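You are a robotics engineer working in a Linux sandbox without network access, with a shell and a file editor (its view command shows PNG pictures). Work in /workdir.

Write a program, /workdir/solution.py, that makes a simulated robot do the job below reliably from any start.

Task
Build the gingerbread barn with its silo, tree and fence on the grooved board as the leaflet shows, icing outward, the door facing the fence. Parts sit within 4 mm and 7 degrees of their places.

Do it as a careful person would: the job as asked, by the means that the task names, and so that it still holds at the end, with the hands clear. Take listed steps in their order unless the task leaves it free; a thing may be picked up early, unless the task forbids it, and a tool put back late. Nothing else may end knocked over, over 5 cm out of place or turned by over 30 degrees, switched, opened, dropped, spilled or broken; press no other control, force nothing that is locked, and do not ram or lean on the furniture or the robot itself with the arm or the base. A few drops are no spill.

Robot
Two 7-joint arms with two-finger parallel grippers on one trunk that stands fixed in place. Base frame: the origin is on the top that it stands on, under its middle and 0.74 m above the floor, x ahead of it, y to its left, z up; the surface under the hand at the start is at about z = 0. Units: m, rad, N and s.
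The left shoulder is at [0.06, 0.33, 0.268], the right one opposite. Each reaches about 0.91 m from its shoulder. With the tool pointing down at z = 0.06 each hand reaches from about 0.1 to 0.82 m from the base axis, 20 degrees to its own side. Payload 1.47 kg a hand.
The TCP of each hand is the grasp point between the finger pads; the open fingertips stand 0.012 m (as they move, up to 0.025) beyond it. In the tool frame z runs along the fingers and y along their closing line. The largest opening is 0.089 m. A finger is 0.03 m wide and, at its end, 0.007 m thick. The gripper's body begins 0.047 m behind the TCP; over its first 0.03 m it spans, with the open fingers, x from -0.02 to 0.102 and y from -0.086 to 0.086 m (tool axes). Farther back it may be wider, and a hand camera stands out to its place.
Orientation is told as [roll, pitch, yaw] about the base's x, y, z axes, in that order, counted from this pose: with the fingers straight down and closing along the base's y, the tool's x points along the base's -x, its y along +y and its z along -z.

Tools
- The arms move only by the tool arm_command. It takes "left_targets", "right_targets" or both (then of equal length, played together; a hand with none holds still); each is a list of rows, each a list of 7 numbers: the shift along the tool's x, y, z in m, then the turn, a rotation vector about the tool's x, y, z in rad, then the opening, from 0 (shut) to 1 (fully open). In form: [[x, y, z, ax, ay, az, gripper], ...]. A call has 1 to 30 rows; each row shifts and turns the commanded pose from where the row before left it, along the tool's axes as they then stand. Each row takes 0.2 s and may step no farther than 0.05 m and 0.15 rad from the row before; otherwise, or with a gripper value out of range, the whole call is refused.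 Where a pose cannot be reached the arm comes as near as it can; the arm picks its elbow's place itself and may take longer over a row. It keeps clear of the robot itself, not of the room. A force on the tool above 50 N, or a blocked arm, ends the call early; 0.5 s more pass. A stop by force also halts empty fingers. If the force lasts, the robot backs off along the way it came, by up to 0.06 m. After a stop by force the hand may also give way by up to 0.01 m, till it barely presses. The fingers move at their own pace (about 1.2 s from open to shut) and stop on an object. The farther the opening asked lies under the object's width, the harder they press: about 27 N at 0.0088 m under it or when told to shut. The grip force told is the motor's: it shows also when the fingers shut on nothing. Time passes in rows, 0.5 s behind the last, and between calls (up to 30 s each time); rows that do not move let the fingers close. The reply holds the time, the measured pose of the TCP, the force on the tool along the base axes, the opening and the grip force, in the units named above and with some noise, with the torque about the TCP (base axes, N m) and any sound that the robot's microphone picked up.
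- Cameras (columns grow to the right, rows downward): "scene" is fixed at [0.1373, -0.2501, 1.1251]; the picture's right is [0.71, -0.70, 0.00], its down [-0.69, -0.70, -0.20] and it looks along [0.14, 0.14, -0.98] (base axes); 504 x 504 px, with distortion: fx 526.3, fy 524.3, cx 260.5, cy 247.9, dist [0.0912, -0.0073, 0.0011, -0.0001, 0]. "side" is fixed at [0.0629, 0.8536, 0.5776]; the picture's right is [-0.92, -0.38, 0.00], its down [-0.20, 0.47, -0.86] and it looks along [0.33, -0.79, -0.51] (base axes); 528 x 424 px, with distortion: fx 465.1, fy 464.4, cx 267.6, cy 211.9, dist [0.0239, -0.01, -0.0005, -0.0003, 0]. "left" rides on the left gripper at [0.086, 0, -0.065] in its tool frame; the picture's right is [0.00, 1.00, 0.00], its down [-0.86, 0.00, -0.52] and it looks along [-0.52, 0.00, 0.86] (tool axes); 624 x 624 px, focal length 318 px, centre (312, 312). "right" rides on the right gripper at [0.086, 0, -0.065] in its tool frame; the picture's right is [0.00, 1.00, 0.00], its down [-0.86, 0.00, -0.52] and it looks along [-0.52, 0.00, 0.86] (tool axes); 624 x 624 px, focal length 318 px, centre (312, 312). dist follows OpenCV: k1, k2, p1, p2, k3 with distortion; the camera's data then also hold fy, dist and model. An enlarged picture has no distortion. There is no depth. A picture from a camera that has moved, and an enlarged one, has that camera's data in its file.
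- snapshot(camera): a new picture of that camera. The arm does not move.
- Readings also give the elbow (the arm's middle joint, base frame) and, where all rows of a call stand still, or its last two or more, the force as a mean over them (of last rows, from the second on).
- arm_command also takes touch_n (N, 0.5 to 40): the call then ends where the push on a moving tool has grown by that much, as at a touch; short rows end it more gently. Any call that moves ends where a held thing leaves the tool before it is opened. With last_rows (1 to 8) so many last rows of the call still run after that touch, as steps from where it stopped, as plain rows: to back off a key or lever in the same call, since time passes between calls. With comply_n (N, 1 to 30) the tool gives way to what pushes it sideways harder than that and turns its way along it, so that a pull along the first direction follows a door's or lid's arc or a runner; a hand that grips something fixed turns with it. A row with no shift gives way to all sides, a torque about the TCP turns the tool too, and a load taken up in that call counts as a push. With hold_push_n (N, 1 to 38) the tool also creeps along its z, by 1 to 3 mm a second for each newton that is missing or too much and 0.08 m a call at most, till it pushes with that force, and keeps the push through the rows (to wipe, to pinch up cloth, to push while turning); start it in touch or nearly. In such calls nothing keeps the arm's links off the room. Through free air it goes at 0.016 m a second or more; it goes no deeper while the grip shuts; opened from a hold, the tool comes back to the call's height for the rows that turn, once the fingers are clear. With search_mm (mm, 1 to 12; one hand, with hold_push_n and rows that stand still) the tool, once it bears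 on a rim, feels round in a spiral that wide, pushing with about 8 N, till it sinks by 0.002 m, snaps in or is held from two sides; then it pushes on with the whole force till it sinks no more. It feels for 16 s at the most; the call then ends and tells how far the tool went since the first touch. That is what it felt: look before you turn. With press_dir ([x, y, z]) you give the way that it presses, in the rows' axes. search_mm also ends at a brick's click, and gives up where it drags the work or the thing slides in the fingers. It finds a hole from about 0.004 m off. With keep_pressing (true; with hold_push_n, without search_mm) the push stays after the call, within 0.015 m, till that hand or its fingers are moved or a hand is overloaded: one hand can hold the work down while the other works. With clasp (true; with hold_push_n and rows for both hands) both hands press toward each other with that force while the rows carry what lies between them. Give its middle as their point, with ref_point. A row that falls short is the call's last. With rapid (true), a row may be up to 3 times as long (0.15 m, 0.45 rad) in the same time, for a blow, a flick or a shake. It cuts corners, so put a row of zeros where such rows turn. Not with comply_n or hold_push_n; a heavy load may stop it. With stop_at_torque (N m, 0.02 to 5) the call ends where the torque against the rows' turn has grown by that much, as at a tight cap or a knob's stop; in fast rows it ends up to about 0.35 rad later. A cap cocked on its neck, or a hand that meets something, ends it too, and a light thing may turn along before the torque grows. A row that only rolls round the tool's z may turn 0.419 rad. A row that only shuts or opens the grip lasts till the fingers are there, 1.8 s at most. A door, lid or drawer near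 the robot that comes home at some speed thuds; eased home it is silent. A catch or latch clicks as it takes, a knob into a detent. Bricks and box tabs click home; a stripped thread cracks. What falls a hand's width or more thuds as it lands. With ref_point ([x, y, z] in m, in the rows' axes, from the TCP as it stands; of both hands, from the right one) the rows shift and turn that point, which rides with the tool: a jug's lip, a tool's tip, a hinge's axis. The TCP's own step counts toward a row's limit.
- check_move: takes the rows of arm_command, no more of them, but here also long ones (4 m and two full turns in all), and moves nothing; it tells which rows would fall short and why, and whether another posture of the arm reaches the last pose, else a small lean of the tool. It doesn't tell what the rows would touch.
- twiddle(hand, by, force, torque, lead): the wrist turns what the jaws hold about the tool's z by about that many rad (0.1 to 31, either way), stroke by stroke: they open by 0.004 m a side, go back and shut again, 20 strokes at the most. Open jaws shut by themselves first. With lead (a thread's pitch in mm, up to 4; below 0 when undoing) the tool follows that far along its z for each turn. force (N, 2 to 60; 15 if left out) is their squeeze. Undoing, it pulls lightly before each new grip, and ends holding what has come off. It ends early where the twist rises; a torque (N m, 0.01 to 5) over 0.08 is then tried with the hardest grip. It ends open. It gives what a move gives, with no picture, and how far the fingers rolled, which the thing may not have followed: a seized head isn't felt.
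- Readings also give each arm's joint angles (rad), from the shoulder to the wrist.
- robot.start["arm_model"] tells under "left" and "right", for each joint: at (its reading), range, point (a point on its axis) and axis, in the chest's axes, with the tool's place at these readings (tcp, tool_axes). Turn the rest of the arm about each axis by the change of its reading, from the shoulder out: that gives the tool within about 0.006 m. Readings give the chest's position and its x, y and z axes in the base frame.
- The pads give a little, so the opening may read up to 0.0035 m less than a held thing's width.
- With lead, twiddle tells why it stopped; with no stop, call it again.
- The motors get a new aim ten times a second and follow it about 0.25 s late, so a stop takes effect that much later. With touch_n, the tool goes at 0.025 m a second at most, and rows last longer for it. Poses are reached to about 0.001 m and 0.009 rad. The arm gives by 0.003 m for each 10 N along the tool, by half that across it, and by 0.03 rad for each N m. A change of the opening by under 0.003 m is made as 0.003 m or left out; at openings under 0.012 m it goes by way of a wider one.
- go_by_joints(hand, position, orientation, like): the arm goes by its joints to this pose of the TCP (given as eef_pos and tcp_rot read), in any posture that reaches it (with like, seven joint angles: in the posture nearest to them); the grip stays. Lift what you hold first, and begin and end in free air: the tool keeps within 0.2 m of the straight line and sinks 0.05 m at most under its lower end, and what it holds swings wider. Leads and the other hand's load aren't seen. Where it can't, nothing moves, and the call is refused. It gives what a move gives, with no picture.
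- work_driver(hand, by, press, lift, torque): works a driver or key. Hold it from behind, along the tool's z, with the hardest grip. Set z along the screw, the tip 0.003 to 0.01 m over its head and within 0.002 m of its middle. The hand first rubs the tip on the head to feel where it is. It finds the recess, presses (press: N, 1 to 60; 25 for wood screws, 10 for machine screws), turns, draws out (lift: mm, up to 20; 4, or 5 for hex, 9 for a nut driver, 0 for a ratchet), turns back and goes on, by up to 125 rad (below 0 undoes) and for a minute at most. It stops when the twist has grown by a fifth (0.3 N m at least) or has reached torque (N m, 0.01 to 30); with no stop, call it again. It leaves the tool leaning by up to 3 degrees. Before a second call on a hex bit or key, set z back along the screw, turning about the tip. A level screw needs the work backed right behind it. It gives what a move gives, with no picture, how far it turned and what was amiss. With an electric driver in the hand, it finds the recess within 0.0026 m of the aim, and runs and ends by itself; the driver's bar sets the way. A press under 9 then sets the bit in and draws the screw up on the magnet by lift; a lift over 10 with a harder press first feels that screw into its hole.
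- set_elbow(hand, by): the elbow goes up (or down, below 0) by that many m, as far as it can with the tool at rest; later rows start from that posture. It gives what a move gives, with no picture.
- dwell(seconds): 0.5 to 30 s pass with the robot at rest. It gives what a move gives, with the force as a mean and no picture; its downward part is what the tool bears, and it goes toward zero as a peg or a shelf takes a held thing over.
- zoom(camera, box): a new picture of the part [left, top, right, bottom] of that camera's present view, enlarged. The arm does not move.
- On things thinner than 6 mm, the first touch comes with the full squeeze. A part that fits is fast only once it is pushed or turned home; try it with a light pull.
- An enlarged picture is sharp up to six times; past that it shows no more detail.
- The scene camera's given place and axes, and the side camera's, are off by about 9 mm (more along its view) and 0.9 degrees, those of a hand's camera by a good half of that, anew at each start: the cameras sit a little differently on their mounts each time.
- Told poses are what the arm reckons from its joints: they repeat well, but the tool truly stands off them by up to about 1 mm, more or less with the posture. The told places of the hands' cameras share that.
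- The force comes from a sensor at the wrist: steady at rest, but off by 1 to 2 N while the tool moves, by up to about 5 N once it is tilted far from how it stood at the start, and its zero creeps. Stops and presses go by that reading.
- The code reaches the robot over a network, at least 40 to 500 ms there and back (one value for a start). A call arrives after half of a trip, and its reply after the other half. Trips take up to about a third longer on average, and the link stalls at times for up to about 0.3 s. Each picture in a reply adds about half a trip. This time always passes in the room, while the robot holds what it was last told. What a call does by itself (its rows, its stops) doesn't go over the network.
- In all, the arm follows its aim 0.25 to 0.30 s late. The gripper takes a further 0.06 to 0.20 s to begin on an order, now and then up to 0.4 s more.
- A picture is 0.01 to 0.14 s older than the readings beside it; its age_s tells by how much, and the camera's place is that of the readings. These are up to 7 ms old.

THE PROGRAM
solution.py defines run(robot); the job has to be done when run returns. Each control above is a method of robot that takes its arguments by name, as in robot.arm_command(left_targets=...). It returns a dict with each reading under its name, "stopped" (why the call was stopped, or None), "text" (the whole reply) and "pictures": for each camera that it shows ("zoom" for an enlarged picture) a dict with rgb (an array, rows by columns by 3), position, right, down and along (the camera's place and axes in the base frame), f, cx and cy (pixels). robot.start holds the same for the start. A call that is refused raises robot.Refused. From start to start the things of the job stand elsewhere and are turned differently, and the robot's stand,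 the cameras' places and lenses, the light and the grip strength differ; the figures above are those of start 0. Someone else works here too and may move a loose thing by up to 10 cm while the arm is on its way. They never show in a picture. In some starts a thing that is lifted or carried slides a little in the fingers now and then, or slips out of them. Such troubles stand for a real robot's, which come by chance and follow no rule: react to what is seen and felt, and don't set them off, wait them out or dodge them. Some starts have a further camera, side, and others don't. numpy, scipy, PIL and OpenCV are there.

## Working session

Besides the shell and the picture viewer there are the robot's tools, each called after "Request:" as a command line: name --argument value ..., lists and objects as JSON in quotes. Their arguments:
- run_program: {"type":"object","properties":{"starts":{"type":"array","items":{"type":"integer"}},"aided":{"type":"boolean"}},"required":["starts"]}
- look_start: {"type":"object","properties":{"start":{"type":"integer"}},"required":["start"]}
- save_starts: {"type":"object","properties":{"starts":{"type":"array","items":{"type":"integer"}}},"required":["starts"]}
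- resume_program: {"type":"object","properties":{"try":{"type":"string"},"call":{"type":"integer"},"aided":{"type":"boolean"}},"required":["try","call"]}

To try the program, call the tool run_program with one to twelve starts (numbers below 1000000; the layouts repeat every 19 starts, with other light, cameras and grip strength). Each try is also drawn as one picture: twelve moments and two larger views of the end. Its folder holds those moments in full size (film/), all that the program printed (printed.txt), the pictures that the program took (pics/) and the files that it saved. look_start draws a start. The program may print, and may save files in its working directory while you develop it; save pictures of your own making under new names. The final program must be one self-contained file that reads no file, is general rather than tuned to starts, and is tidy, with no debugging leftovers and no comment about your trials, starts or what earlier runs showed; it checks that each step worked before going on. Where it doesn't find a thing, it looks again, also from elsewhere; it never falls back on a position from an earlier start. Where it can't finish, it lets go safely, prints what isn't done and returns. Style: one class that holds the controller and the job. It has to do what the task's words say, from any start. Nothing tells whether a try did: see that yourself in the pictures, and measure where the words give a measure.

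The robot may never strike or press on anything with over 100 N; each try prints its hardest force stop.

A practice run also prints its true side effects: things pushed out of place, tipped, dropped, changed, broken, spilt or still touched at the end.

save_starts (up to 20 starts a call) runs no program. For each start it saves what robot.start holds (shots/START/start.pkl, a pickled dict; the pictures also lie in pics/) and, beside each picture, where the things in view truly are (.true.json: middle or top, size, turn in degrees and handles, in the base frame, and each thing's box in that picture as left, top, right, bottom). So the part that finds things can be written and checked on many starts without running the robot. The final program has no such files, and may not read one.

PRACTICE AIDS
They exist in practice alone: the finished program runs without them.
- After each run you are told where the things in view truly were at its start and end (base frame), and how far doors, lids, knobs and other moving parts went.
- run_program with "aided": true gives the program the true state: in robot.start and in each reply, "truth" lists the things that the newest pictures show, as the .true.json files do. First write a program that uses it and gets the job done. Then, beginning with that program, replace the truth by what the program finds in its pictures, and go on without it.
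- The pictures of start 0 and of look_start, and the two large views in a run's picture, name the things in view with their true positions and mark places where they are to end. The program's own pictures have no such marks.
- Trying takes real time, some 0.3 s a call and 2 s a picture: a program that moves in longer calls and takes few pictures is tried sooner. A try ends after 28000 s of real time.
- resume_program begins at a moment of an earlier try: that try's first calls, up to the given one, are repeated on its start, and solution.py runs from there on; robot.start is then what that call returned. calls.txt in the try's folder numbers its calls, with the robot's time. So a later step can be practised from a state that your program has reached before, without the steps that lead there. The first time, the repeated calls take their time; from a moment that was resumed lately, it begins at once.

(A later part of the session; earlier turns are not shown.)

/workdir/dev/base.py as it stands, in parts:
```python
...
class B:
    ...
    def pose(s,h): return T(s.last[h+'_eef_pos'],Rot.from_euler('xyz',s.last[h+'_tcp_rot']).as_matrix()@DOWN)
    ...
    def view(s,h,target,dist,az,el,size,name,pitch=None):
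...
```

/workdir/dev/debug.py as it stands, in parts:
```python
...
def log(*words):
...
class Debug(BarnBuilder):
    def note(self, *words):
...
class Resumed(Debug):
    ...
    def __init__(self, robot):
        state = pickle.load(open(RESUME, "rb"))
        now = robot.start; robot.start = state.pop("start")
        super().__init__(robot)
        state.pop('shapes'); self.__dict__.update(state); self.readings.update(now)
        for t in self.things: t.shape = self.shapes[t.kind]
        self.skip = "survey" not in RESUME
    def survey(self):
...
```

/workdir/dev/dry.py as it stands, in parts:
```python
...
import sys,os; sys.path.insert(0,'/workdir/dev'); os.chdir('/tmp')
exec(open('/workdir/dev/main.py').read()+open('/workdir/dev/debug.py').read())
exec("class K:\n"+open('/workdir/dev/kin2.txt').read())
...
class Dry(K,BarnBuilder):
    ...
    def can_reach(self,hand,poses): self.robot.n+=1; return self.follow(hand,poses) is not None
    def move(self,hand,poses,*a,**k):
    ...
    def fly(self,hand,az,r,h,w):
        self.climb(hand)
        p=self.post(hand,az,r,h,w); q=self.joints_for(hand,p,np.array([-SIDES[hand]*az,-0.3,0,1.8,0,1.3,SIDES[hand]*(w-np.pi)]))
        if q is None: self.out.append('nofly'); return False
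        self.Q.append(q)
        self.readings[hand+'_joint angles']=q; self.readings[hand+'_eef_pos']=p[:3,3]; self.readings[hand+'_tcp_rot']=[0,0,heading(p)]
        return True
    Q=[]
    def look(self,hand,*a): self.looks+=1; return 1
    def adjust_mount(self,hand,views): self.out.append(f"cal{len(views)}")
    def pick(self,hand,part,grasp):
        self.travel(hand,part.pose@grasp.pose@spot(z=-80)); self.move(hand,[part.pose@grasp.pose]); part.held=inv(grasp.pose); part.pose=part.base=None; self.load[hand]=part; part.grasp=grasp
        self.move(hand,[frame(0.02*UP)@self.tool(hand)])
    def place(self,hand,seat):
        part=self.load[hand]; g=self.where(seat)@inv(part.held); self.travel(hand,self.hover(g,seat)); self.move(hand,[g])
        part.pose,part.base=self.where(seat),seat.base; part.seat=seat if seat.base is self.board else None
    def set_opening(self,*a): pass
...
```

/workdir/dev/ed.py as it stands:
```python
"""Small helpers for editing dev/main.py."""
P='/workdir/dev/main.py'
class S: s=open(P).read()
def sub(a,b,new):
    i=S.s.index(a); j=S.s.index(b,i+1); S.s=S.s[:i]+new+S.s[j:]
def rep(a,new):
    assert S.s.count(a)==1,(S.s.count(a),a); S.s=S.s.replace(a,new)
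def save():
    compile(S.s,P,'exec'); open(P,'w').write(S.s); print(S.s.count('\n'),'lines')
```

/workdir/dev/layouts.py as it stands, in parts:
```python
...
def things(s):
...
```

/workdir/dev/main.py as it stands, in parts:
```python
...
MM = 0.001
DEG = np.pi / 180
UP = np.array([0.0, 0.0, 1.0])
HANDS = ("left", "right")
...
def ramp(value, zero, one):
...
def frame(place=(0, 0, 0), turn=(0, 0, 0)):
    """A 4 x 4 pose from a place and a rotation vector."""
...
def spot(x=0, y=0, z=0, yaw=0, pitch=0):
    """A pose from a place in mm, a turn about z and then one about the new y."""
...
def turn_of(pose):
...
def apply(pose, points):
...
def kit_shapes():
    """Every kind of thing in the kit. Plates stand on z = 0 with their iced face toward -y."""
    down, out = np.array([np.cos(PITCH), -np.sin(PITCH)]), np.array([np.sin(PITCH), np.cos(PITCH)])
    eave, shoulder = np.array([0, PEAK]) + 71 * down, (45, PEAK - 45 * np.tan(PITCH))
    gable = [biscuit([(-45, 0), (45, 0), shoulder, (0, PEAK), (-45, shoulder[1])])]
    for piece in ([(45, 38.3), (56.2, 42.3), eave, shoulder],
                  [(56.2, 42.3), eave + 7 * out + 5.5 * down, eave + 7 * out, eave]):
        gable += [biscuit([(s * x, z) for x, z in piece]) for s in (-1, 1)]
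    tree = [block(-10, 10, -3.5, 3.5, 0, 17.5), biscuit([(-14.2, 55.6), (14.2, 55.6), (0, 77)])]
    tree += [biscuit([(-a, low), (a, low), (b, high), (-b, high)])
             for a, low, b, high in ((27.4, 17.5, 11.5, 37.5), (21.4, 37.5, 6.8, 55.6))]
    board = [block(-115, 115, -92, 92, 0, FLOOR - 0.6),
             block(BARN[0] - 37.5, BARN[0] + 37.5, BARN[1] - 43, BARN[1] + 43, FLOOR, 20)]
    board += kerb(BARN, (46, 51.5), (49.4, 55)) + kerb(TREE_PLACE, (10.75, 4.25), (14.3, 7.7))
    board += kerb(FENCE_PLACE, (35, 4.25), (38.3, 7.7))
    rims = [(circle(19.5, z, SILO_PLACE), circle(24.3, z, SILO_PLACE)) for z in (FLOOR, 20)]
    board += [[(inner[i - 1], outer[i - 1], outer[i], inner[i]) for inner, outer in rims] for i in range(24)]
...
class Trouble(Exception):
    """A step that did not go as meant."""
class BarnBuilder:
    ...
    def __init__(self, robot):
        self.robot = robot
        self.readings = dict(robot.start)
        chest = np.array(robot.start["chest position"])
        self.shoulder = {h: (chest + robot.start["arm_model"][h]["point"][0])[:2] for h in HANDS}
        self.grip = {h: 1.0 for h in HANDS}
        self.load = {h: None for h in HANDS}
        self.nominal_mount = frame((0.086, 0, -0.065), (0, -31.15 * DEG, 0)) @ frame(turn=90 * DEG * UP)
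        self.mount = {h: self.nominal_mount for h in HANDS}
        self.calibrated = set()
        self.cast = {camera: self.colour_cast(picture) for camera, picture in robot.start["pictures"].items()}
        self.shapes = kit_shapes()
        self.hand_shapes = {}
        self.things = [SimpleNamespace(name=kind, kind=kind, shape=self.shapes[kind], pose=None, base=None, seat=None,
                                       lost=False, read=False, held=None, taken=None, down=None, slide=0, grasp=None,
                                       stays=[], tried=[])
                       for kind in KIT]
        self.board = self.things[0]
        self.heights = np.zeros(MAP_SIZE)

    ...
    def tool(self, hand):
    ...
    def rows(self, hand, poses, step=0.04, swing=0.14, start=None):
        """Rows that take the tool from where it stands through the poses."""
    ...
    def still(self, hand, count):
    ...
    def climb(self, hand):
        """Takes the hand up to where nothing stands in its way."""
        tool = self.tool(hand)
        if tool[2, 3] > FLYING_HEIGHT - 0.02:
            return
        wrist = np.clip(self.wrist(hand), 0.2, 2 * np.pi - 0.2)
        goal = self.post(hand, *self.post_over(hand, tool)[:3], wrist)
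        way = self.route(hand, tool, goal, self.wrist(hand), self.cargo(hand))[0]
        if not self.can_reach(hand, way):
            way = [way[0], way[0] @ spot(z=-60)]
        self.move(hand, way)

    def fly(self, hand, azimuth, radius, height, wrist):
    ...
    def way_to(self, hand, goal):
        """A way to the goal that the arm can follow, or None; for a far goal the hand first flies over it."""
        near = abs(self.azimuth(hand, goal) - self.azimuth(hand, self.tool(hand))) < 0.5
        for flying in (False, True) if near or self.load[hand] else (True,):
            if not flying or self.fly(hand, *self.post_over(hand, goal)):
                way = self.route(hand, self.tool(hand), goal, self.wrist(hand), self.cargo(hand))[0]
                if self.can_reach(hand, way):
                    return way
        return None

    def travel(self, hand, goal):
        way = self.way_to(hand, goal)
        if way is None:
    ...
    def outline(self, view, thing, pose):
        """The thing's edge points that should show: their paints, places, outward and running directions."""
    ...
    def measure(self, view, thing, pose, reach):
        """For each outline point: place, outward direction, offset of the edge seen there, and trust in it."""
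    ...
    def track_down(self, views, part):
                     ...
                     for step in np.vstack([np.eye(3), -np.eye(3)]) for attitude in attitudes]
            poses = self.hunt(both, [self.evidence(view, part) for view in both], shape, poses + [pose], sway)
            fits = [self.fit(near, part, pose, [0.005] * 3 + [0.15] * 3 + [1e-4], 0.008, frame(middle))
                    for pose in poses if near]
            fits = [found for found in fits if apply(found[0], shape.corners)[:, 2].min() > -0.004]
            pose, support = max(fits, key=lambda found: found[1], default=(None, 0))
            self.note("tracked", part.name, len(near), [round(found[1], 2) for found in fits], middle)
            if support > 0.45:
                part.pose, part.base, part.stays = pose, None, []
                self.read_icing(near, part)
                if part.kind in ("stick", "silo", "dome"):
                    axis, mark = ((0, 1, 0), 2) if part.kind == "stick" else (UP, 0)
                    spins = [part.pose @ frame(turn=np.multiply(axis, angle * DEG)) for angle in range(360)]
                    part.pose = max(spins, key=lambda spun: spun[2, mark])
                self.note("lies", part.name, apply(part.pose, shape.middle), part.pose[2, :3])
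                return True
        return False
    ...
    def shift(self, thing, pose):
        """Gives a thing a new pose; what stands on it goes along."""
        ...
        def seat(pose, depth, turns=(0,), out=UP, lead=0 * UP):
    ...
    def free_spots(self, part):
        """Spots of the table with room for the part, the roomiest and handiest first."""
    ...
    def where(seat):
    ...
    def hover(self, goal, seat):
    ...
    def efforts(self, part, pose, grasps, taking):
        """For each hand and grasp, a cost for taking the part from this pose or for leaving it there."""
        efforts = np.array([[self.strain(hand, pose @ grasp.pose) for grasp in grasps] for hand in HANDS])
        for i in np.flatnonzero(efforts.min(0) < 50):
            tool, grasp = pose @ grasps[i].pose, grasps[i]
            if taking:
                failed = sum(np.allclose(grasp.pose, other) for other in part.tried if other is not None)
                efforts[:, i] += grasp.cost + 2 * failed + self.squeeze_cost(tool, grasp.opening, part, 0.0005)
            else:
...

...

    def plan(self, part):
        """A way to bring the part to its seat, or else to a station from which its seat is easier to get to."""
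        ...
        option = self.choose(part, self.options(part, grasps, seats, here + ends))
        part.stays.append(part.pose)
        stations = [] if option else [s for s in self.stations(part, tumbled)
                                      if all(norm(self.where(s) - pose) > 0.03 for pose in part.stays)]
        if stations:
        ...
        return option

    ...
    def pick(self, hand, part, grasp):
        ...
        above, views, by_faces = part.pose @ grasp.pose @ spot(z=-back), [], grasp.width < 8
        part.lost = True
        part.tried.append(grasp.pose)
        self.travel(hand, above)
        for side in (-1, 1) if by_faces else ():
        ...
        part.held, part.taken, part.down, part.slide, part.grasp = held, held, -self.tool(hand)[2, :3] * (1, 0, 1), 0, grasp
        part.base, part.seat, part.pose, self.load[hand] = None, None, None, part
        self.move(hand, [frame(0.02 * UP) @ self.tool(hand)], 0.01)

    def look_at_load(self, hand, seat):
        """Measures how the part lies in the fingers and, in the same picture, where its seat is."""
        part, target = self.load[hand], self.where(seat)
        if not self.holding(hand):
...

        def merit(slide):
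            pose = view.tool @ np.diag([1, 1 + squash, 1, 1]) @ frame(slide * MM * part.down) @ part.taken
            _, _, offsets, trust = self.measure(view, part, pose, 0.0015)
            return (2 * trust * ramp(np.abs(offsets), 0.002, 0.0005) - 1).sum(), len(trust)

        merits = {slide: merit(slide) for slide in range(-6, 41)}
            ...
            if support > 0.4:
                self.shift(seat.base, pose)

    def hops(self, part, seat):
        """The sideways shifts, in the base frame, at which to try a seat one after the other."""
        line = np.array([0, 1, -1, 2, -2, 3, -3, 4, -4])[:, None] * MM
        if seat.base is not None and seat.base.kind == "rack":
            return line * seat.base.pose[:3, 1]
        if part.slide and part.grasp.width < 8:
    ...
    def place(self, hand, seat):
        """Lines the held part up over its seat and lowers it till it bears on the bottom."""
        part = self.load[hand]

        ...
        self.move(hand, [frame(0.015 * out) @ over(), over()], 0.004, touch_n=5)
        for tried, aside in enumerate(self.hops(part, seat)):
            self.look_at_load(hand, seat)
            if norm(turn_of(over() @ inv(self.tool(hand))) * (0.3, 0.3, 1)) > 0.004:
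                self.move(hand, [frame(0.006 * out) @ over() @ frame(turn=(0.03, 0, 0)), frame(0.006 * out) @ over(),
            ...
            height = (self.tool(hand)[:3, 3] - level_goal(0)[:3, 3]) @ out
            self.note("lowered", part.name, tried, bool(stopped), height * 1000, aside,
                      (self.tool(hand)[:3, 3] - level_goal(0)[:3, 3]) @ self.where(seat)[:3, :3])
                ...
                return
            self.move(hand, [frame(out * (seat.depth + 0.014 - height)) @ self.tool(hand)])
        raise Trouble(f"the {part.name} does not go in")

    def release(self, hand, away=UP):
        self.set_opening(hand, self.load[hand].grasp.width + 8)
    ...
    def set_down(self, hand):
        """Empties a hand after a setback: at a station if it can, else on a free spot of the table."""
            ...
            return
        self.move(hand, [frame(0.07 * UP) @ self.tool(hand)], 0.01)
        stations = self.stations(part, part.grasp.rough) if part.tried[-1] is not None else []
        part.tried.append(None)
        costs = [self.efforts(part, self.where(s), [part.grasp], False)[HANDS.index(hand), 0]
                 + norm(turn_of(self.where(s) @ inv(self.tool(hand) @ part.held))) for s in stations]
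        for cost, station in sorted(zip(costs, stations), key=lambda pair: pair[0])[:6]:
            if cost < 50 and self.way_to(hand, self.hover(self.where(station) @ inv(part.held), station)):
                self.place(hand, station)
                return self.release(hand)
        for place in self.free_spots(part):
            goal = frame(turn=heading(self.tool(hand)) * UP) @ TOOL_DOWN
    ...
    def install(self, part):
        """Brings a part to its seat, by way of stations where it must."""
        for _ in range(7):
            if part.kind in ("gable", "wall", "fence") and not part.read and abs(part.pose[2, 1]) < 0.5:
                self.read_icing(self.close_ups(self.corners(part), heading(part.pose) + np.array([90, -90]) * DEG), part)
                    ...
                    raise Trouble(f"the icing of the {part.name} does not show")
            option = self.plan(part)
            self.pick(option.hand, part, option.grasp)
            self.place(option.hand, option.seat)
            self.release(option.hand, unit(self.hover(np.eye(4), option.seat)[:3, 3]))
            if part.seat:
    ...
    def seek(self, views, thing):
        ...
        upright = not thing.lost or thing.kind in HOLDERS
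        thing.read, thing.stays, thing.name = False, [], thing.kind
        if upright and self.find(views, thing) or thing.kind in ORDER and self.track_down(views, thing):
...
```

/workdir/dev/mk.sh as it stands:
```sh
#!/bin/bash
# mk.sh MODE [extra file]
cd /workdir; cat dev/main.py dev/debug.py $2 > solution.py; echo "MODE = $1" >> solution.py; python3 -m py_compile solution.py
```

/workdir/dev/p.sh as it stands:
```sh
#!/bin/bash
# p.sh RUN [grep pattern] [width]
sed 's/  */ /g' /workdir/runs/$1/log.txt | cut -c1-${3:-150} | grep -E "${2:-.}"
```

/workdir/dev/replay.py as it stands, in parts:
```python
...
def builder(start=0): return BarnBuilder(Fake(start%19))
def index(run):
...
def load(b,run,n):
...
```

View /tmp/m.png

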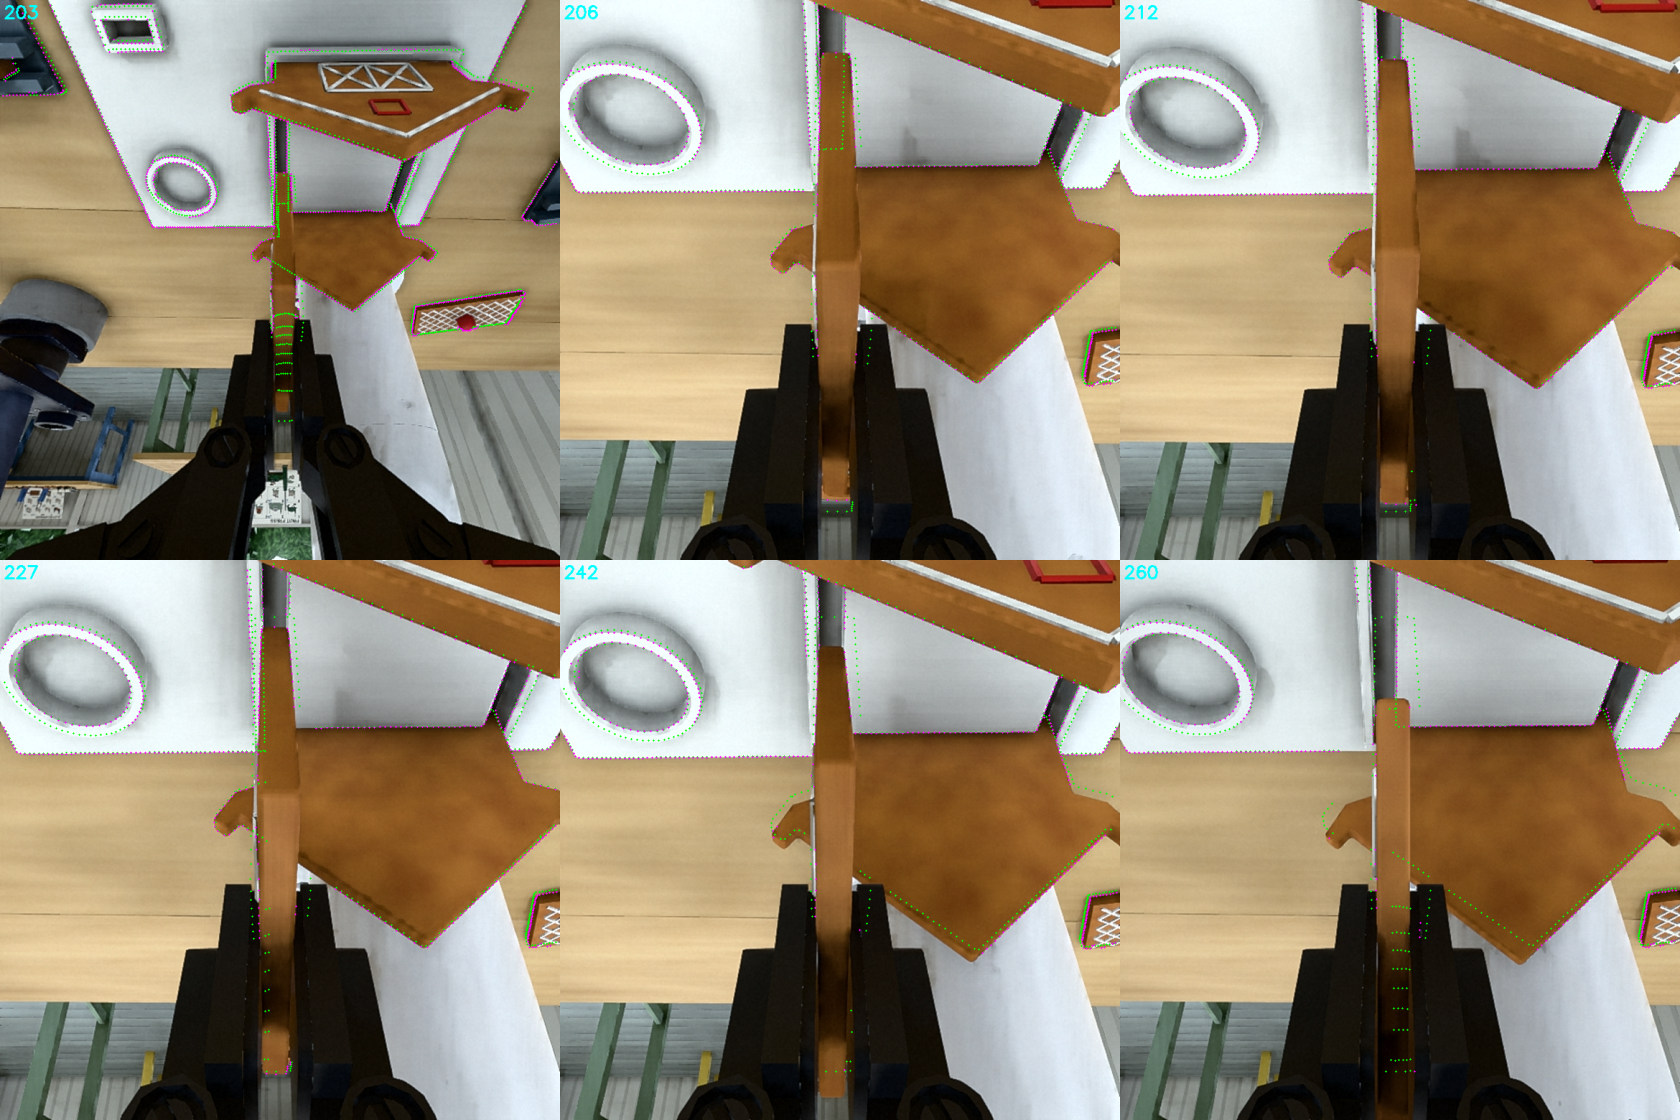

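```bash
cd /workdir; cat > /tmp/r.py <<'E'
import sys,re; sys.path.insert(0,'/workdir/dev')
from replay import *
for run in sys.argv[1:]:
    L=open(run+'/log.txt').read(); b=builder(int(run.split('start')[1])); last=None; print(run)
    for n,name in re.findall(r'\[(\d+) t=[\d.]+\] in hand (\w+ gable|wall|tree)',L):
        n=int(n); first=last is None or n-last>3; k=0 if first else k+1; last=n
        if k!=1: continue
        v=load(b,run,n); t=b.things[v.d['load'][0]]; P=v.tool@t.held
        paints,points,across,along=b.outline(v,t,P)
        pts,ac,off,tr=b.measure(v,t,P,0.005)
        end=np.abs(along@v.tool[:3,1])>0.9; loc=np.round(apply(inv(P),pts)*1000)
        out=[]
        for key in sorted({(x,z) for x,y,z in loc[end]}):
            m=end&(loc[:,0]==key[0])&(loc[:,2]==key[1]); out.append(f"({key[0]:.0f},{key[1]:.0f}) "+' '.join(f"{o*1000:.1f}"+('?' if r<.3 else '') for o,r in zip(off[m],tr[m])))
        print(' ',n,name[:4],f"lean {np.arcsin(t.held[0,2])/DEG:.0f}",' | '.join(out))
E
python3 /tmp/r.py runs/034_start0 runs/034_start4 runs/034_start1 runs/035_start2
```

```text
runs/034_start0
  146 wind lean 0 (0,98) 1.7 2.3 0.3 | (45,0) 0.4 0.4 0.5 | (63,54) -0.1 -0.0 -0.1
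  176 door lean 0 (-63,54) 0.2 0.2 0.2 | (-0,98) -0.2 -0.1 -0.1
  203 wall lean 0 (-43,0) 0.2 0.3 0.2 | (43,56) 0.0 0.0 -0.0
  237 wall lean 0 (-43,56) 0.3 0.3 0.2 | (43,0) -0.2 0.0 -0.1
  445 tree lean 0 (0,77) 0.8 0.9 0.9 | (26,18) -0.0 0.0 -0.1
runs/034_start4
  159 wind lean -0 (-63,54) 0.1 0.2 0.2 | (-45,0) -0.2 0.1 0.3 | (-0,98) 0.1
  192 door lean -0 (-63,54) -0.5 -0.3 -0.2 | (-0,98) 0.8 0.9 0.8
  223 wall lean -0 (-43,56) 0.5 0.5 0.5 | (43,0) -0.9 -0.6 -0.7
  229 wall lean -0 (-43,56) 0.5 0.6 0.6 | (43,0) -0.7 -0.6 -1.0
  240 wall lean -0 (-43,56) 1.2 1.4 1.4 | (43,0) -1.3 -0.8 -1.2
  251 wall lean -0 (-43,56) 1.8 1.8 1.8 | (43,0) -1.0 -1.0 -1.4
  287 wall lean -0 (-43,0) -0.6 -0.5 -0.5 | (43,56) 0.3 0.2
  573 tree lean 0 (-27,18) -0.7 -0.5 -0.5 | (-0,77) 1.2 1.3 1.1
runs/034_start1
  149 wind lean 0 (-63,54) 1.2 2.0 1.9 | (-0,98) -3.5 -3.3 -3.5
  189 door lean 0 (-63,54) -0.6 -0.4 -0.5 | (-0,98) 0.6 0.8 0.7
  224 wall lean -0 (-43,56) 0.5 0.6 0.3 | (43,0) -0.4 -0.2 -0.4
  264 wall lean -0 (-43,0) -0.2 -0.1 -0.4 | (43,56) 0.2 0.3 0.2
  469 tree lean -0 (0,77) 0.9 1.2 1.1 | (27,18) -0.5 -0.1 -0.2
runs/035_start2
  64 wind lean 0 (-63,54) -0.1 0.0 -0.1 | (-0,98) 0.6 0.6 0.5
  107 wind lean -50 (-56,42) -0.5 | (-45,0) -0.8 -0.6 -0.9 | (0,98) 0.4 0.5 0.5
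  153 door lean 20 (-63,54) -0.6 -0.4 -0.5 | (63,54) -0.7 -0.2 -0.4
  206 wall lean -20 (-42,0) 0.6 0.8 0.6 | (43,56) -2.6 -2.3 -2.4
```

```bash
cd /workdir; dev/p.sh 034_start4 "lowered" 100 | head -16; for s in 0 1; do dev/p.sh 034_start$s "lowered (silo|tree|wall|wind|door)" 100; done; ls runs/034_start4/state* | head -12
```

```text
[162 t=287.3] lowered window gable 0 True 0.1631 [0. 0. 0.] [0.31 0.44 0.16]
[193 t=341.3] lowered door gable 0 True -0.173 [0. 0. 0.] [-0. 0.05 -0.17]
[225 t=391.9] lowered wall 0 True 9.825 [0. 0. 0.] [ 0.05 -0.25 9.83]
[230 t=399.0] lowered wall 1 True 62.03 [-1.1 0.07 0. ] [-0.91 -1.05 62.03]
[236 t=412.3] lowered wall 2 True 7.523 [ 1.1 -0.07 -0. ] [ 0.9 -0.09 7.52]
[241 t=419.3] lowered wall 3 True 62.82 [-0.49 0.99 -0. ] [-1.64 0.92 62.82]
[247 t=431.6] lowered wall 4 True 12.02 [-0.61 -0.92 0. ] [-0.26 -1.29 12.02]
[253 t=446.3] lowered wall 5 True 0.6212 [ 0.61 0.92 -0. ] [0.64 0.79 0.62]
[289 t=505.9] lowered wall 0 True 0.476 [0. 0. 0.] [0.63 0.34 0.48]
[312 t=546.8] lowered roof 0 True -1.329 [0. 0. 0.] [ 1.7 0.07 -1.33]
[338 t=591.2] lowered roof 0 True 1.304 [0. 0. 0.] [-1.31 0.11 1.3 ]
[361 t=628.8] lowered stick 0 True 2.062 [0. 0. 0.] [0.14 0.34 2.06]
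[470 t=845.7] lowered silo 0 True 9.917 [0. 0. 0.] [-0.66 0.72 9.92]
[473 t=851.5] lowered silo 1 True 9.512 [-0.7 0.04 0. ] [-1.05 0.56 9.51]
[476 t=856.8] lowered silo 2 True 10.15 [ 0.7 -0.04 -0. ] [-0.53 0.45 10.15]
[479 t=862.3] lowered silo 3 True 10.65 [-0.31 0.63 -0. ] [ 0.39 0.29 10.65]
[147 t=262.6] lowered window gable 0 True 0.1869 [0. 0. 0.] [0.75 0.21 0.18]
[177 t=311.1] lowered door gable 0 True 0.1997 [0. 0. 0.] [0.2 0.34 0.2 ]
[207 t=357.8] lowered wall 0 True 0.5112 [0. 0. 0.] [0.86 0.75 0.51]
[239 t=408.1] lowered wall 0 True -0.2931 [0. 0. 0.] [ 0.89 -0.2 -0.29]
[345 t=583.4] lowered silo 0 True 9.933 [0. 0. 0.] [-1.1 0.58 9.93]
[348 t=588.6] lowered silo 1 True 9.99 [ 0.69 0.09 -0. ] [-0.7 -0.23 9.99]
[353 t=595.8] lowered silo 2 True 9.435 [-0.69 -0.09 0. ] [-0.05 0.03 9.43]
[358 t=603.0] lowered silo 3 True 9.487 [ 0.42 -0.56 -0. ] [-0.49 0.52 9.49]
[361 t=608.1] lowered silo 4 True 10.1 [0.27 0.65 0. ] [-0.62 -0.51 10.1 ]
[364 t=615.1] lowered silo 5 True 0.3068 [-0.27 -0.65 -0. ] [0.25 0.23 0.31]
[446 t=742.1] lowered tree 0 True 9.277 [0. 0. 0.] [ 0.62 -0.27 9.28]
[449 t=747.0] lowered tree 1 True 10.38 [ 0.14 -1.09 -0. ] [-0.98 -0. 10.38]
[452 t=754.1] lowered tree 2 True -0.3231 [-0.14 1.09 0. ] [ 0.96 -0.35 -0.32]
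[150 t=282.6] lowered window gable 0 True 4.383 [0. 0. 0.] [-0.66 0.4 4.38]
[190 t=351.1] lowered door gable 0 True -0.1407 [0. 0. 0.] [-0.37 0.21 -0.14]
[226 t=410.4] lowered wall 0 True 0.1138 [0. 0. 0.] [-0.19 0.55 0.11]
[266 t=480.9] lowered wall 0 True 0.5799 [0. 0. 0.] [0.39 0. 0.58]
[372 t=678.1] lowered silo 0 True 0.306 [0. 0. 0.] [0.42 0.1 0.31]
[472 t=852.0] lowered tree 0 True -0.3131 [0. 0. 0.] [ 0.24 -0.81 -0.31]
runs/034_start4/state0134_window_gable.pkl
runs/034_start4/state0166_door_gable.pkl
runs/034_start4/state0197_wall.pkl
runs/034_start4/state0257_wall.pkl
runs/034_start4/state0293_roof.pkl
runs/034_start4/state0316_roof.pkl
runs/034_start4/state0342_stick.pkl
runs/034_start4/state0365_silo.pkl
runs/034_start4/state0375_survey.pkl
runs/034_start4/state0447_silo.pkl
runs/034_start4/state0501_dome.pkl
runs/034_start4/state0524_fence.pkl
```

```bash
cd /workdir; cat > /tmp/x.py <<'E'
RESUME="/workdir/runs/034_start4/state0197_wall.pkl"
class T(Resumed):
    def send(self, hand, rows, **o):
        W=lambda: np.array([self.readings[hand+'_contact_force'],self.readings[hand+'_moment']])
        if o.get('touch_n')!=2: return super().send(hand,rows,**o)
        super().send(hand,self.still(hand,3)); w0=W()
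        r=super().send(hand,rows,**o); w1=W()
        super().send(hand,self.still(hand,3)); w2=W()
        super().send(hand,self.still(hand,3)); w3=W()
        P=self.tool(hand)@self.load[hand].held; R=P[:3,:3]
        for w in (w1,w2,w3):
            F,M=w-w0; M=M+np.cross(self.tool(hand)[:3,3]-P[:3,3],F); F=F@R; M=M@R
            log('   wrench F',F,'M mNm',M*1000,'contact',np.array([-M[1],M[0]])/F[2]*1000, 'raw', w[1])
        return r
    def build(self):
        for name in ('wall','wall','silo','tree'):
            self.install(next(t for t in self.things if t.name==name and not t.seat))
E
dev/mk.sh T /tmp/x.py
```

```text
(no output)
```

Request:
resume_program --try "034_start4" --call 197

```text
start 4: the program ran to its end; ended at 624 s after 171 calls; force stops 0; side effects: none; picture: runs/036_start4/film.png
truly, at the start (base frame, m): grooved cake board middle [0.291, 0.204, 0.01], turned 87.0 degrees; door gable middle [0.405, 0.432, 0.055], turned -96.0 degrees; window gable middle [0.286, -0.052, 0.055], turned -124.0 degrees; gingerbread wall middle [0.354, 0.437, 0.034], turned -96.0 degrees; gingerbread roof middle [0.276, 0.613, 0.012], turned -6.0 degrees; gingerbread wall middle [0.243, -0.023, 0.034], turned -124.0 degrees; gingerbread roof middle [0.366, -0.241, 0.012], turned 25.0 degrees; peppermint stick middle [0.393, 0.617, 0.02], turned -154.0 degrees; gingerbread silo middle [0.471, -0.077, 0.043], turned 55.0 degrees; candy dome middle [0.227, -0.263, 0.015], turned 147.0 degrees; gingerbread tree middle [0.199, 0.006, 0.044], turned -124.0 degrees; gingerbread fence middle [0.302, 0.442, 0.025], turned -96.0 degrees; gingerbread leaflet middle [0.609, 0.198, 0.133], turned -97.0 degrees; mixing bowl middle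 [0.585, -0.3, 0.058], turned -90.0 degrees; biscuit rest middle [0.243, -0.023, 0.009], turned -124.0 degrees; biscuit rest middle [0.354, 0.437, 0.009], turned -96.0 degrees
truly, at the end (base frame, m): grooved cake board middle [0.291, 0.204, 0.01], turned 87.0 degrees; door gable middle [0.312, 0.166, 0.057], turned 87.0 degrees; window gable middle [0.218, 0.171, 0.057], turned -93.0 degrees; gingerbread wall middle [0.263, 0.126, 0.036], turned -3.0 degrees; gingerbread roof middle [0.276, 0.613, 0.012], turned -6.0 degrees; gingerbread wall middle [0.268, 0.209, 0.036], turned 177.0 degrees; gingerbread roof middle [0.366, -0.241, 0.012], turned 25.0 degrees; peppermint stick middle [0.393, 0.617, 0.02], turned -154.0 degrees; gingerbread silo middle [0.25, 0.281, 0.051], turned 94.0 degrees; candy dome middle [0.227, -0.263, 0.015], turned 147.0 degrees; gingerbread tree middle [0.336, 0.278, 0.046], turned -93.0 degrees; gingerbread fence middle [0.302, 0.442, 0.025], turned -96.0 degrees; biscuit rest middle [0.354, 0.437, 0.009], turned -96.0 degrees; gingerbread leaflet middle [0.609, 0.198, 0.133], turned -97.0 degrees; biscuit rest middle [0.243, -0.023, 0.009], turned -124.0 degrees; candy rest middle [0.393, 0.617, 0.01], turned -64.0 degrees
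seated 6 hops 9 slides []
```

```bash
cd /workdir; dev/p.sh 036_start4 "wrench|lowered" 140
```

```text
 wrench F [-0.11 0.19 0.5 ] M mNm [-36.64 -56.56 -0.07] contact [113.12 -73.27] raw [-0.01 -0.1 -0.02]
 wrench F [-0.43 0.48 0.5 ] M mNm [ -68.34 -102.72 -0.35] contact [ 205.28 -136.58] raw [-0.03 -0.13 -0.02]
 wrench F [-0.2 0.09 0.4 ] M mNm [ 8.38 -58.84 -0.14] contact [146.98 20.93] raw [ 0.03 -0.1 -0.02]
[33 t=399.4] lowered wall 0 True 0.973 [0. 0. 0.] [ 0.45 -0.16 0.97]
 wrench F [-0.21 0.09 1. ] M mNm [ 7.2 -40.57 10.09] contact [40.62 7.21] raw [0.04 0.01 0.01]
 wrench F [-0.12 0.29 0.8 ] M mNm [-35.66 -17.5 9.75] contact [ 21.89 -44.6 ] raw [ 0.07 -0.01 0.01]
 wrench F [-0. -0. 0.7] M mNm [ 9.71 10.87 0.05] contact [-15.52 13.87] raw [ 0.04 -0.03 0. ]
[72 t=463.4] lowered wall 0 True 0.5626 [0. 0. 0.] [-0.63 0.05 0.56]
 wrench F [-0.05 -0.08 1.4 ] M mNm [ 29.05 -29.39 0.09] contact [20.99 20.75] raw [ 0.01 -0.05 0. ]
 wrench F [-0.14 -0.26 1.1 ] M mNm [ 55.87 -53.27 9.9 ] contact [48.4 50.76] raw [ 0.02 -0.03 0.01]
 wrench F [-0.1 -0.17 1.1 ] M mNm [ 31.31 -40.95 -0.07] contact [37.21 28.45] raw [ 0.02 -0.05 0. ]
[98 t=508.6] lowered silo 0 True 0.7918 [0. 0. 0.] [ 0.74 -0.11 0.79]
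 wrench F [ 0.29 0.22 -0. ] M mNm [-22.25 15.71 20.06] contact [30598.52 43333.17] raw [-0.01 -0.08 0. ]
 wrench F [ 0.39 0.22 -0.1 ] M mNm [-21.41 1.37 10.06] contact [ 13.55 212.31] raw [ 0.01 -0.08 -0.01]
 wrench F [ 0.39 0.12 -0. ] M mNm [-5.79 2.35 10.08] contact [2219.82 5461.52] raw [ 0.01 -0.07 -0.01]
[137 t=571.9] lowered tree 0 True 9.565 [0. 0. 0.] [-0.28 -0.52 9.57]
 wrench F [ 0.31 -0.18 0.4 ] M mNm [41.31 -0.27 0.11] contact [ 0.67 103.61] raw [-0.02 -0.05 -0.02]
 wrench F [ 0.01 -0.2 0.2 ] M mNm [31.81 -8.01 0.02] contact [ 40.14 159.36] raw [-0.03 -0.06 -0.02]
 wrench F [ 0.12 -0.29 0.4 ] M mNm [36.49 8.11 0.14] contact [-20.32 91.42] raw [-0.04 -0.06 -0.02]
[143 t=580.7] lowered tree 1 True 10.77 [-0.06 -1.1 0. ] [-1. -0.69 10.77]
 wrench F [-0.5 0.07 1.1 ] M mNm [ -4.39 -27.93 9.73] contact [25.35 -3.99] raw [-0.03 -0.1 -0.01]
 wrench F [-0.49 -0.23 0.7 ] M mNm [41.55 -5.5 9.83] contact [ 7.84 59.25] raw [-0.05 -0.07 -0.01]
 wrench F [-0.49 -0.23 0.6 ] M mNm [51.57 -4.98 9.79] contact [ 8.28 85.77] raw [-0.05 -0.06 -0.01]
[149 t=589.7] lowered tree 2 True 9.566 [ 0.06 1.1 -0. ] [ 1. -0.41 9.57]
 wrench F [ 0.31 -0.18 0.6 ] M mNm [41.23 -0.12 0.11] contact [ 0.21 68.88] raw [-0.01 -0.06 -0.02]
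 wrench F [ 0.32 -0.28 0.6 ] M mNm [57.47 -9.19 0.11] contact [15.36 96.04] raw [ 0. -0.05 -0.02]
 wrench F [ 0.31 -0.08 0.6 ] M mNm [15.6 -1.63 0.12] contact [ 2.72 26.05] raw [-0.01 -0.08 -0.02]
[155 t=598.8] lowered tree 3 True 9.665 [-0.99 -0.49 0. ] [-0.07 0.79 9.67]
 wrench F [0.49 0.13 0.2 ] M mNm [-19.05 57.53 0.2 ] contact [-289.5 -95.86] raw [-0.03 -0.06 -0.02]
 wrench F [0.29 0.22 0.1 ] M mNm [-22.32 15.84 0.01] contact [-159. -223.97] raw [ 0. -0.06 -0.02]
 wrench F [0.29 0.22 0.1 ] M mNm [-42.86 24.67 0.1 ] contact [-247.6 -430.13] raw [-0.01 -0.08 -0.02]
[161 t=607.6] lowered tree 4 True 10.37 [ 0.92 -0.6 0. ] [-0.94 -1.71 10.37]
 wrench F [ 0.11 -0.2 0.9 ] M mNm [28.88 38.06 10.15] contact [-42.32 32.11] raw [-0.07 -0.04 -0.02]
 wrench F [ 0.01 -0.2 0.9 ] M mNm [30.38 12.43 10.06] contact [-13.81 33.77] raw [-0.05 -0.04 -0.02]
 wrench F [ 0.01 -0.1 0.9 ] M mNm [24.13 22.08 10.03] contact [-24.53 26.81] raw [-0.06 -0.04 -0.02]
[167 t=619.0] lowered tree 5 True -0.3345 [-0.92 0.6 -0. ] [ 0.93 0.1 -0.33]
```

```bash
cd /workdir; cat > /tmp/e.py <<'E'
import sys; sys.path.insert(0,'/workdir/dev')
from ed import *
rep('''        """Measures how the part lies in the fingers and, in the same picture, where its seat is."""
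''','''        """Measures how the part lies in the fingers and where its seat is; tells whether a plate sits askew."""
''')
rep('''            _, _, offsets, trust = self.measure(view, part, pose, 0.0015)
            return (2 * trust * ramp(np.abs(offsets), 0.002, 0.0005) - 1).sum(), len(trust)
''','''            _, across, offsets, trust = self.measure(view, part, pose, 0.0015)
            weights = 1 + 4 * by_faces * (np.abs(across @ view.tool[:3, 1]) < 0.3)
            return weights @ (2 * trust * ramp(np.abs(offsets), 0.002, 0.0005) - 1), weights.sum()
''')
rep('''                self.shift(seat.base, pose)

''','''                self.shift(seat.base, pose)
        _, across, offsets, trust = self.measure(view, part, part.pose, 0.006)
        ends = (np.abs(across @ view.tool[:3, 1]) < 0.3) & (trust > 0.3)
        self.note("ends", offsets[ends]) if by_faces else None
        return by_faces and (np.abs(offsets[ends]) > 0.0018).sum() > 2

''')
sub('''    def hops(self''','''    def place(self''','''    def hop(self, part, seat, heights):
        """The sideways shift at which to try a seat next, after stops at these heights; None if all are tried."""
        line, axes = [0, 1, -1, 2, -2, 3, -3], self.where(seat)[:3, :2].T
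        if seat.base is not None and seat.base.kind == "rack":
            return line[len(heights)] * MM * seat.base.pose[:3, 1] if len(heights) < 7 else None
        if part.kind == "wall":
            counts = np.bincount(np.less(heights, 0.03), minlength=2)
            return np.take(line, counts) * (1.2, 0.9) * MM @ axes if max(counts) < 5 else None
        grid = sorted(((i + j / 2, j * 0.87) for i in range(-3, 4) for j in range(-3, 4)),
                      key=lambda p: np.hypot(p[0], 1.2 * p[1]))
        spacing = 0.7 if part.kind == "silo" else 1.1
        return np.multiply(grid[len(heights)], spacing * MM) @ axes if len(heights) < 19 else None

''')
rep('''        """Lines the held part up over its seat and lowers it till it bears on the bottom."""
''','''        """Lines the held part up over its seat and lowers it; tells whether it came to bear on the bottom."""
''')
rep('''        for tried, aside in enumerate(self.hops(part, seat)):
            self.look_at_load(hand, seat)
''','''        heights = []
        while (aside := self.hop(part, seat, heights)) is not None:
            if self.look_at_load(hand, seat) and len(heights) > 2 and seat.base is self.board:
                break
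''')
rep('''part.name, tried, bool(stopped)''','''part.name, len(heights), bool(stopped)''')
rep('''                return
            self.move(hand, [frame(out * (seat.depth + 0.014 - height)) @ self.tool(hand)])
        raise Trouble(f"the {part.name} does not go in")
''','''                return True
            heights.append(height)
            self.move(hand, [frame(out * (seat.depth + 0.014 - height)) @ self.tool(hand)])
        return False
''')
sub('''        self.move(hand, [frame(0.07 * UP) @ self.tool(hand)], 0.01)
        stations =''','''        for place in self.free_spots(part):''','''        stations = self.stations(part, part.grasp.rough)
        costs = [self.efforts(part, self.where(s), [part.grasp], False)[HANDS.index(hand), 0]
                 + norm(turn_of(self.where(s) @ inv(self.tool(hand) @ part.held))) for s in stations]
        for cost, station in sorted(zip(costs, stations), key=lambda pair: pair[0])[:6]:
            if cost < 50 and part.refusals < 2 and self.way_to(hand, self.hover(self.where(station) @ inv(part.held), station)):
                part.refusals += 1
                if self.place(hand, station):
                    return self.release(hand)
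''')
rep('''        part.base, part.seat, part.pose, self.load[hand] = None, None, None, part
''','''        part.base, part.seat, part.pose, part.refusals, self.load[hand] = None, None, None, 0, part
''')
rep("stays=[], tried=[])","refusals=0, stays=[], tried=[])")
rep(" for other in part.tried if other is not None)"," for other in part.tried)")
rep('''        part.lost = True
        part.tried.append(grasp.pose)
''','''        part.lost = True
        part.tried.append(grasp.pose)
''')
rep('''        self.move(hand, [frame(0.02 * UP) @ self.tool(hand)], 0.01)
''','''        part.tried.pop()
        self.move(hand, [frame(0.02 * UP) @ self.tool(hand)], 0.01)
''')
rep('''        for _ in range(7):
            if part.kind in ("gable"''','''        for _ in range(9):
            if part.kind in ("gable"''')
rep('''            self.place(option.hand, option.seat)
''','''            if not self.place(option.hand, option.seat):
                part.tried.append(option.grasp.pose)
                self.set_down(option.hand)
                if part.lost:
                    raise Trouble(f"the {part.name} does not go in")
                continue
''')
rep('''        if not self.can_reach(hand, way):
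            way = [way[0], way[0] @ spot(z=-60)]
        self.move(hand, way)
''','''        if self.can_reach(hand, way):
            return self.move(hand, way)
        self.send(hand, self.rows(hand, [way[0], way[0] @ spot(z=-60)]) + self.still(hand, 2))
        if self.tool(hand)[2, 3] < way[0][2, 3] - 0.02:
            raise Trouble(f"the {hand} hand cannot rise")
''')
rep("(0, 77)])]","(0, 77.6)])]")
save()
E
python3 /tmp/e.py; sed -i "s/part.seat=seat if seat.base is self.board else None$/part.seat=seat if seat.base is self.board else None; return True/" dev/dry.py
python3 - <<'E'
p='/workdir/dev/debug.py'; s=open(p).read()
s=s.replace("t.shape = self.shapes[t.kind]\n","t.shape = self.shapes[t.kind]; t.refusals = 0\n")
open(p,'w').write(s)
E
ls runs/035_start2/state*; echo 'RESUME="/workdir/'$(ls runs/035_start2/state*wall* | head -1)'"' > /tmp/x.py; dev/mk.sh Resumed /tmp/x.py; wc -l runs/035_start2/calls.txt; head -2 runs/035_start2/calls.txt
```

```text
1452 lines
runs/035_start2/state0000_window_gable.pkl
runs/035_start2/state0115_door_gable.pkl
runs/035_start2/state0158_wall.pkl
557 runs/035_start2/calls.txt
1 0.4 s check_move
2 3.4 s arm_command
```

```bash
cd /workdir; cat > /tmp/e.py <<'E'
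import sys; sys.path.insert(0,'/workdir/dev')
from ed import *
rep("refusals=0, stays=[], tried=[])","refusals=0, tried=[])")
rep("part.pose, part.base, part.stays = pose, None, []","part.pose, part.base = pose, None")
rep("    def plan(self, part):","    def plan(self, part, stays):")
rep('''        part.stays.append(part.pose)
''','')
rep("for pose in part.stays)]","for pose in stays)]")
rep('''        for _ in range(9):
            if part.kind in ("gable"''','''        stays = []
        for _ in range(9):
            if part.kind in ("gable"''')
rep('''            option = self.plan(part)
''','''            stays.append(part.pose)
            option = self.plan(part, stays)
''')
rep('''does not go in")
                continue''','''does not go in")
                stays.clear()
                continue''')
rep("thing.read, thing.stays, thing.name = False, [], thing.kind","thing.read, thing.name = False, thing.kind")
save()
E
python3 /tmp/e.py; dev/mk.sh Resumed /tmp/x.py
```

```text
1454 lines
```

Request:
resume_program --try "035_start2" --call 442

```text
start 2: the program ran to its end; ended at 1355 s after 464 calls; force stops 1, the hardest at 50 N; side effects: none; picture: runs/037_start2/film.png
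truly, at the start (base frame, m): grooved cake board middle [0.228, -0.262, 0.01], turned 92.0 degrees; door gable middle [0.35, -0.072, 0.055], turned -87.0 degrees; window gable middle [0.275, -0.496, 0.055], turned -79.0 degrees; gingerbread wall middle [0.298, -0.075, 0.034], turned -87.0 degrees; gingerbread roof middle [0.428, 0.073, 0.012], turned -89.0 degrees; gingerbread wall middle [0.224, -0.506, 0.034], turned -79.0 degrees; gingerbread roof middle [-0.007, -0.501, 0.012], turned -162.0 degrees; peppermint stick middle [0.241, 0.062, 0.02], turned -177.0 degrees; gingerbread silo middle [-0.036, -0.274, 0.043], turned -50.0 degrees; candy dome middle [0.231, -0.684, 0.015], turned 15.0 degrees; gingerbread tree middle [0.172, -0.516, 0.044], turned -79.0 degrees; gingerbread fence middle [0.246, -0.077, 0.025], turned -87.0 degrees; gingerbread leaflet middle [0.508, -0.23, 0.133], turned -91.0 degrees; biscuit rest middle [0.298, -0.075, 0.009], turned -87.0 degrees; candy rest middle [0.241, 0.062, 0.01], turned -87.0 degrees; biscuit rest middle [0.224, -0.506, 0.009], turned -79.0 degrees
truly, at the end (base frame, m): grooved cake board middle [0.228, -0.262, 0.01], turned 92.0 degrees; door gable middle [0.253, -0.299, 0.057], turned 92.0 degrees; window gable middle [0.151, -0.303, 0.057], turned -88.0 degrees; gingerbread wall middle [0.205, -0.26, 0.036], turned -178.0 degrees; gingerbread roof middle [0.206, -0.265, 0.092], turned -88.0 degrees; gingerbread wall middle [0.208, -0.343, 0.036], turned 2.0 degrees; gingerbread roof middle [0.21, -0.336, 0.092], turned -88.0 degrees; peppermint stick middle [0.208, -0.301, 0.113], turned -88.0 degrees; gingerbread silo middle [-0.036, -0.274, 0.043], turned -50.0 degrees; candy dome middle [0.231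, -0.684, 0.015], turned 15.0 degrees; gingerbread tree middle [0.173, -0.516, 0.044], turned -79.0 degrees; gingerbread fence middle [0.246, -0.077, 0.025], turned -87.0 degrees
Setback: no hand can take the silo to its place.
Setback: the right hand did not arrive (stopped (right hand): the force on the tool passed its limit at 50 N (the readings are from after the stop) (hand on the robot's body); the commanded pose is now the measured one).
Setback: the right arm cannot get out of the way.
Setback: the right hand did not arrive (stopped (right hand): the arm was blocked (arm near the robot's body); the commanded pose is now the measured one).
Setback: the right hand did not arrive (stopped (right hand): the arm was blocked (arm near the robot's body); the commanded pose is now the measured one).
Setback: the right hand did not arrive (stopped (right hand): the arm was blocked (arm near the robot's body); the commanded pose is now the measured one).
Setback: the right hand did not arrive (stopped (right hand): the arm was blocked (arm near the robot's body); the commanded pose is now the measured one).
Setback: the right hand did not arrive (stopped (right hand): the arm was blocked (arm near the robot's body); the commanded pose is now the measured one).
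Setback: the right arm cannot get out of the way.
Setback: the right hand did not arrive (stopped (right hand): the arm was blocked (arm near the robot's body); the commanded pose is now the measured one).
EXC Trouble('the right arm cannot get out of the way')
seated 7 hops 14 slides []
```

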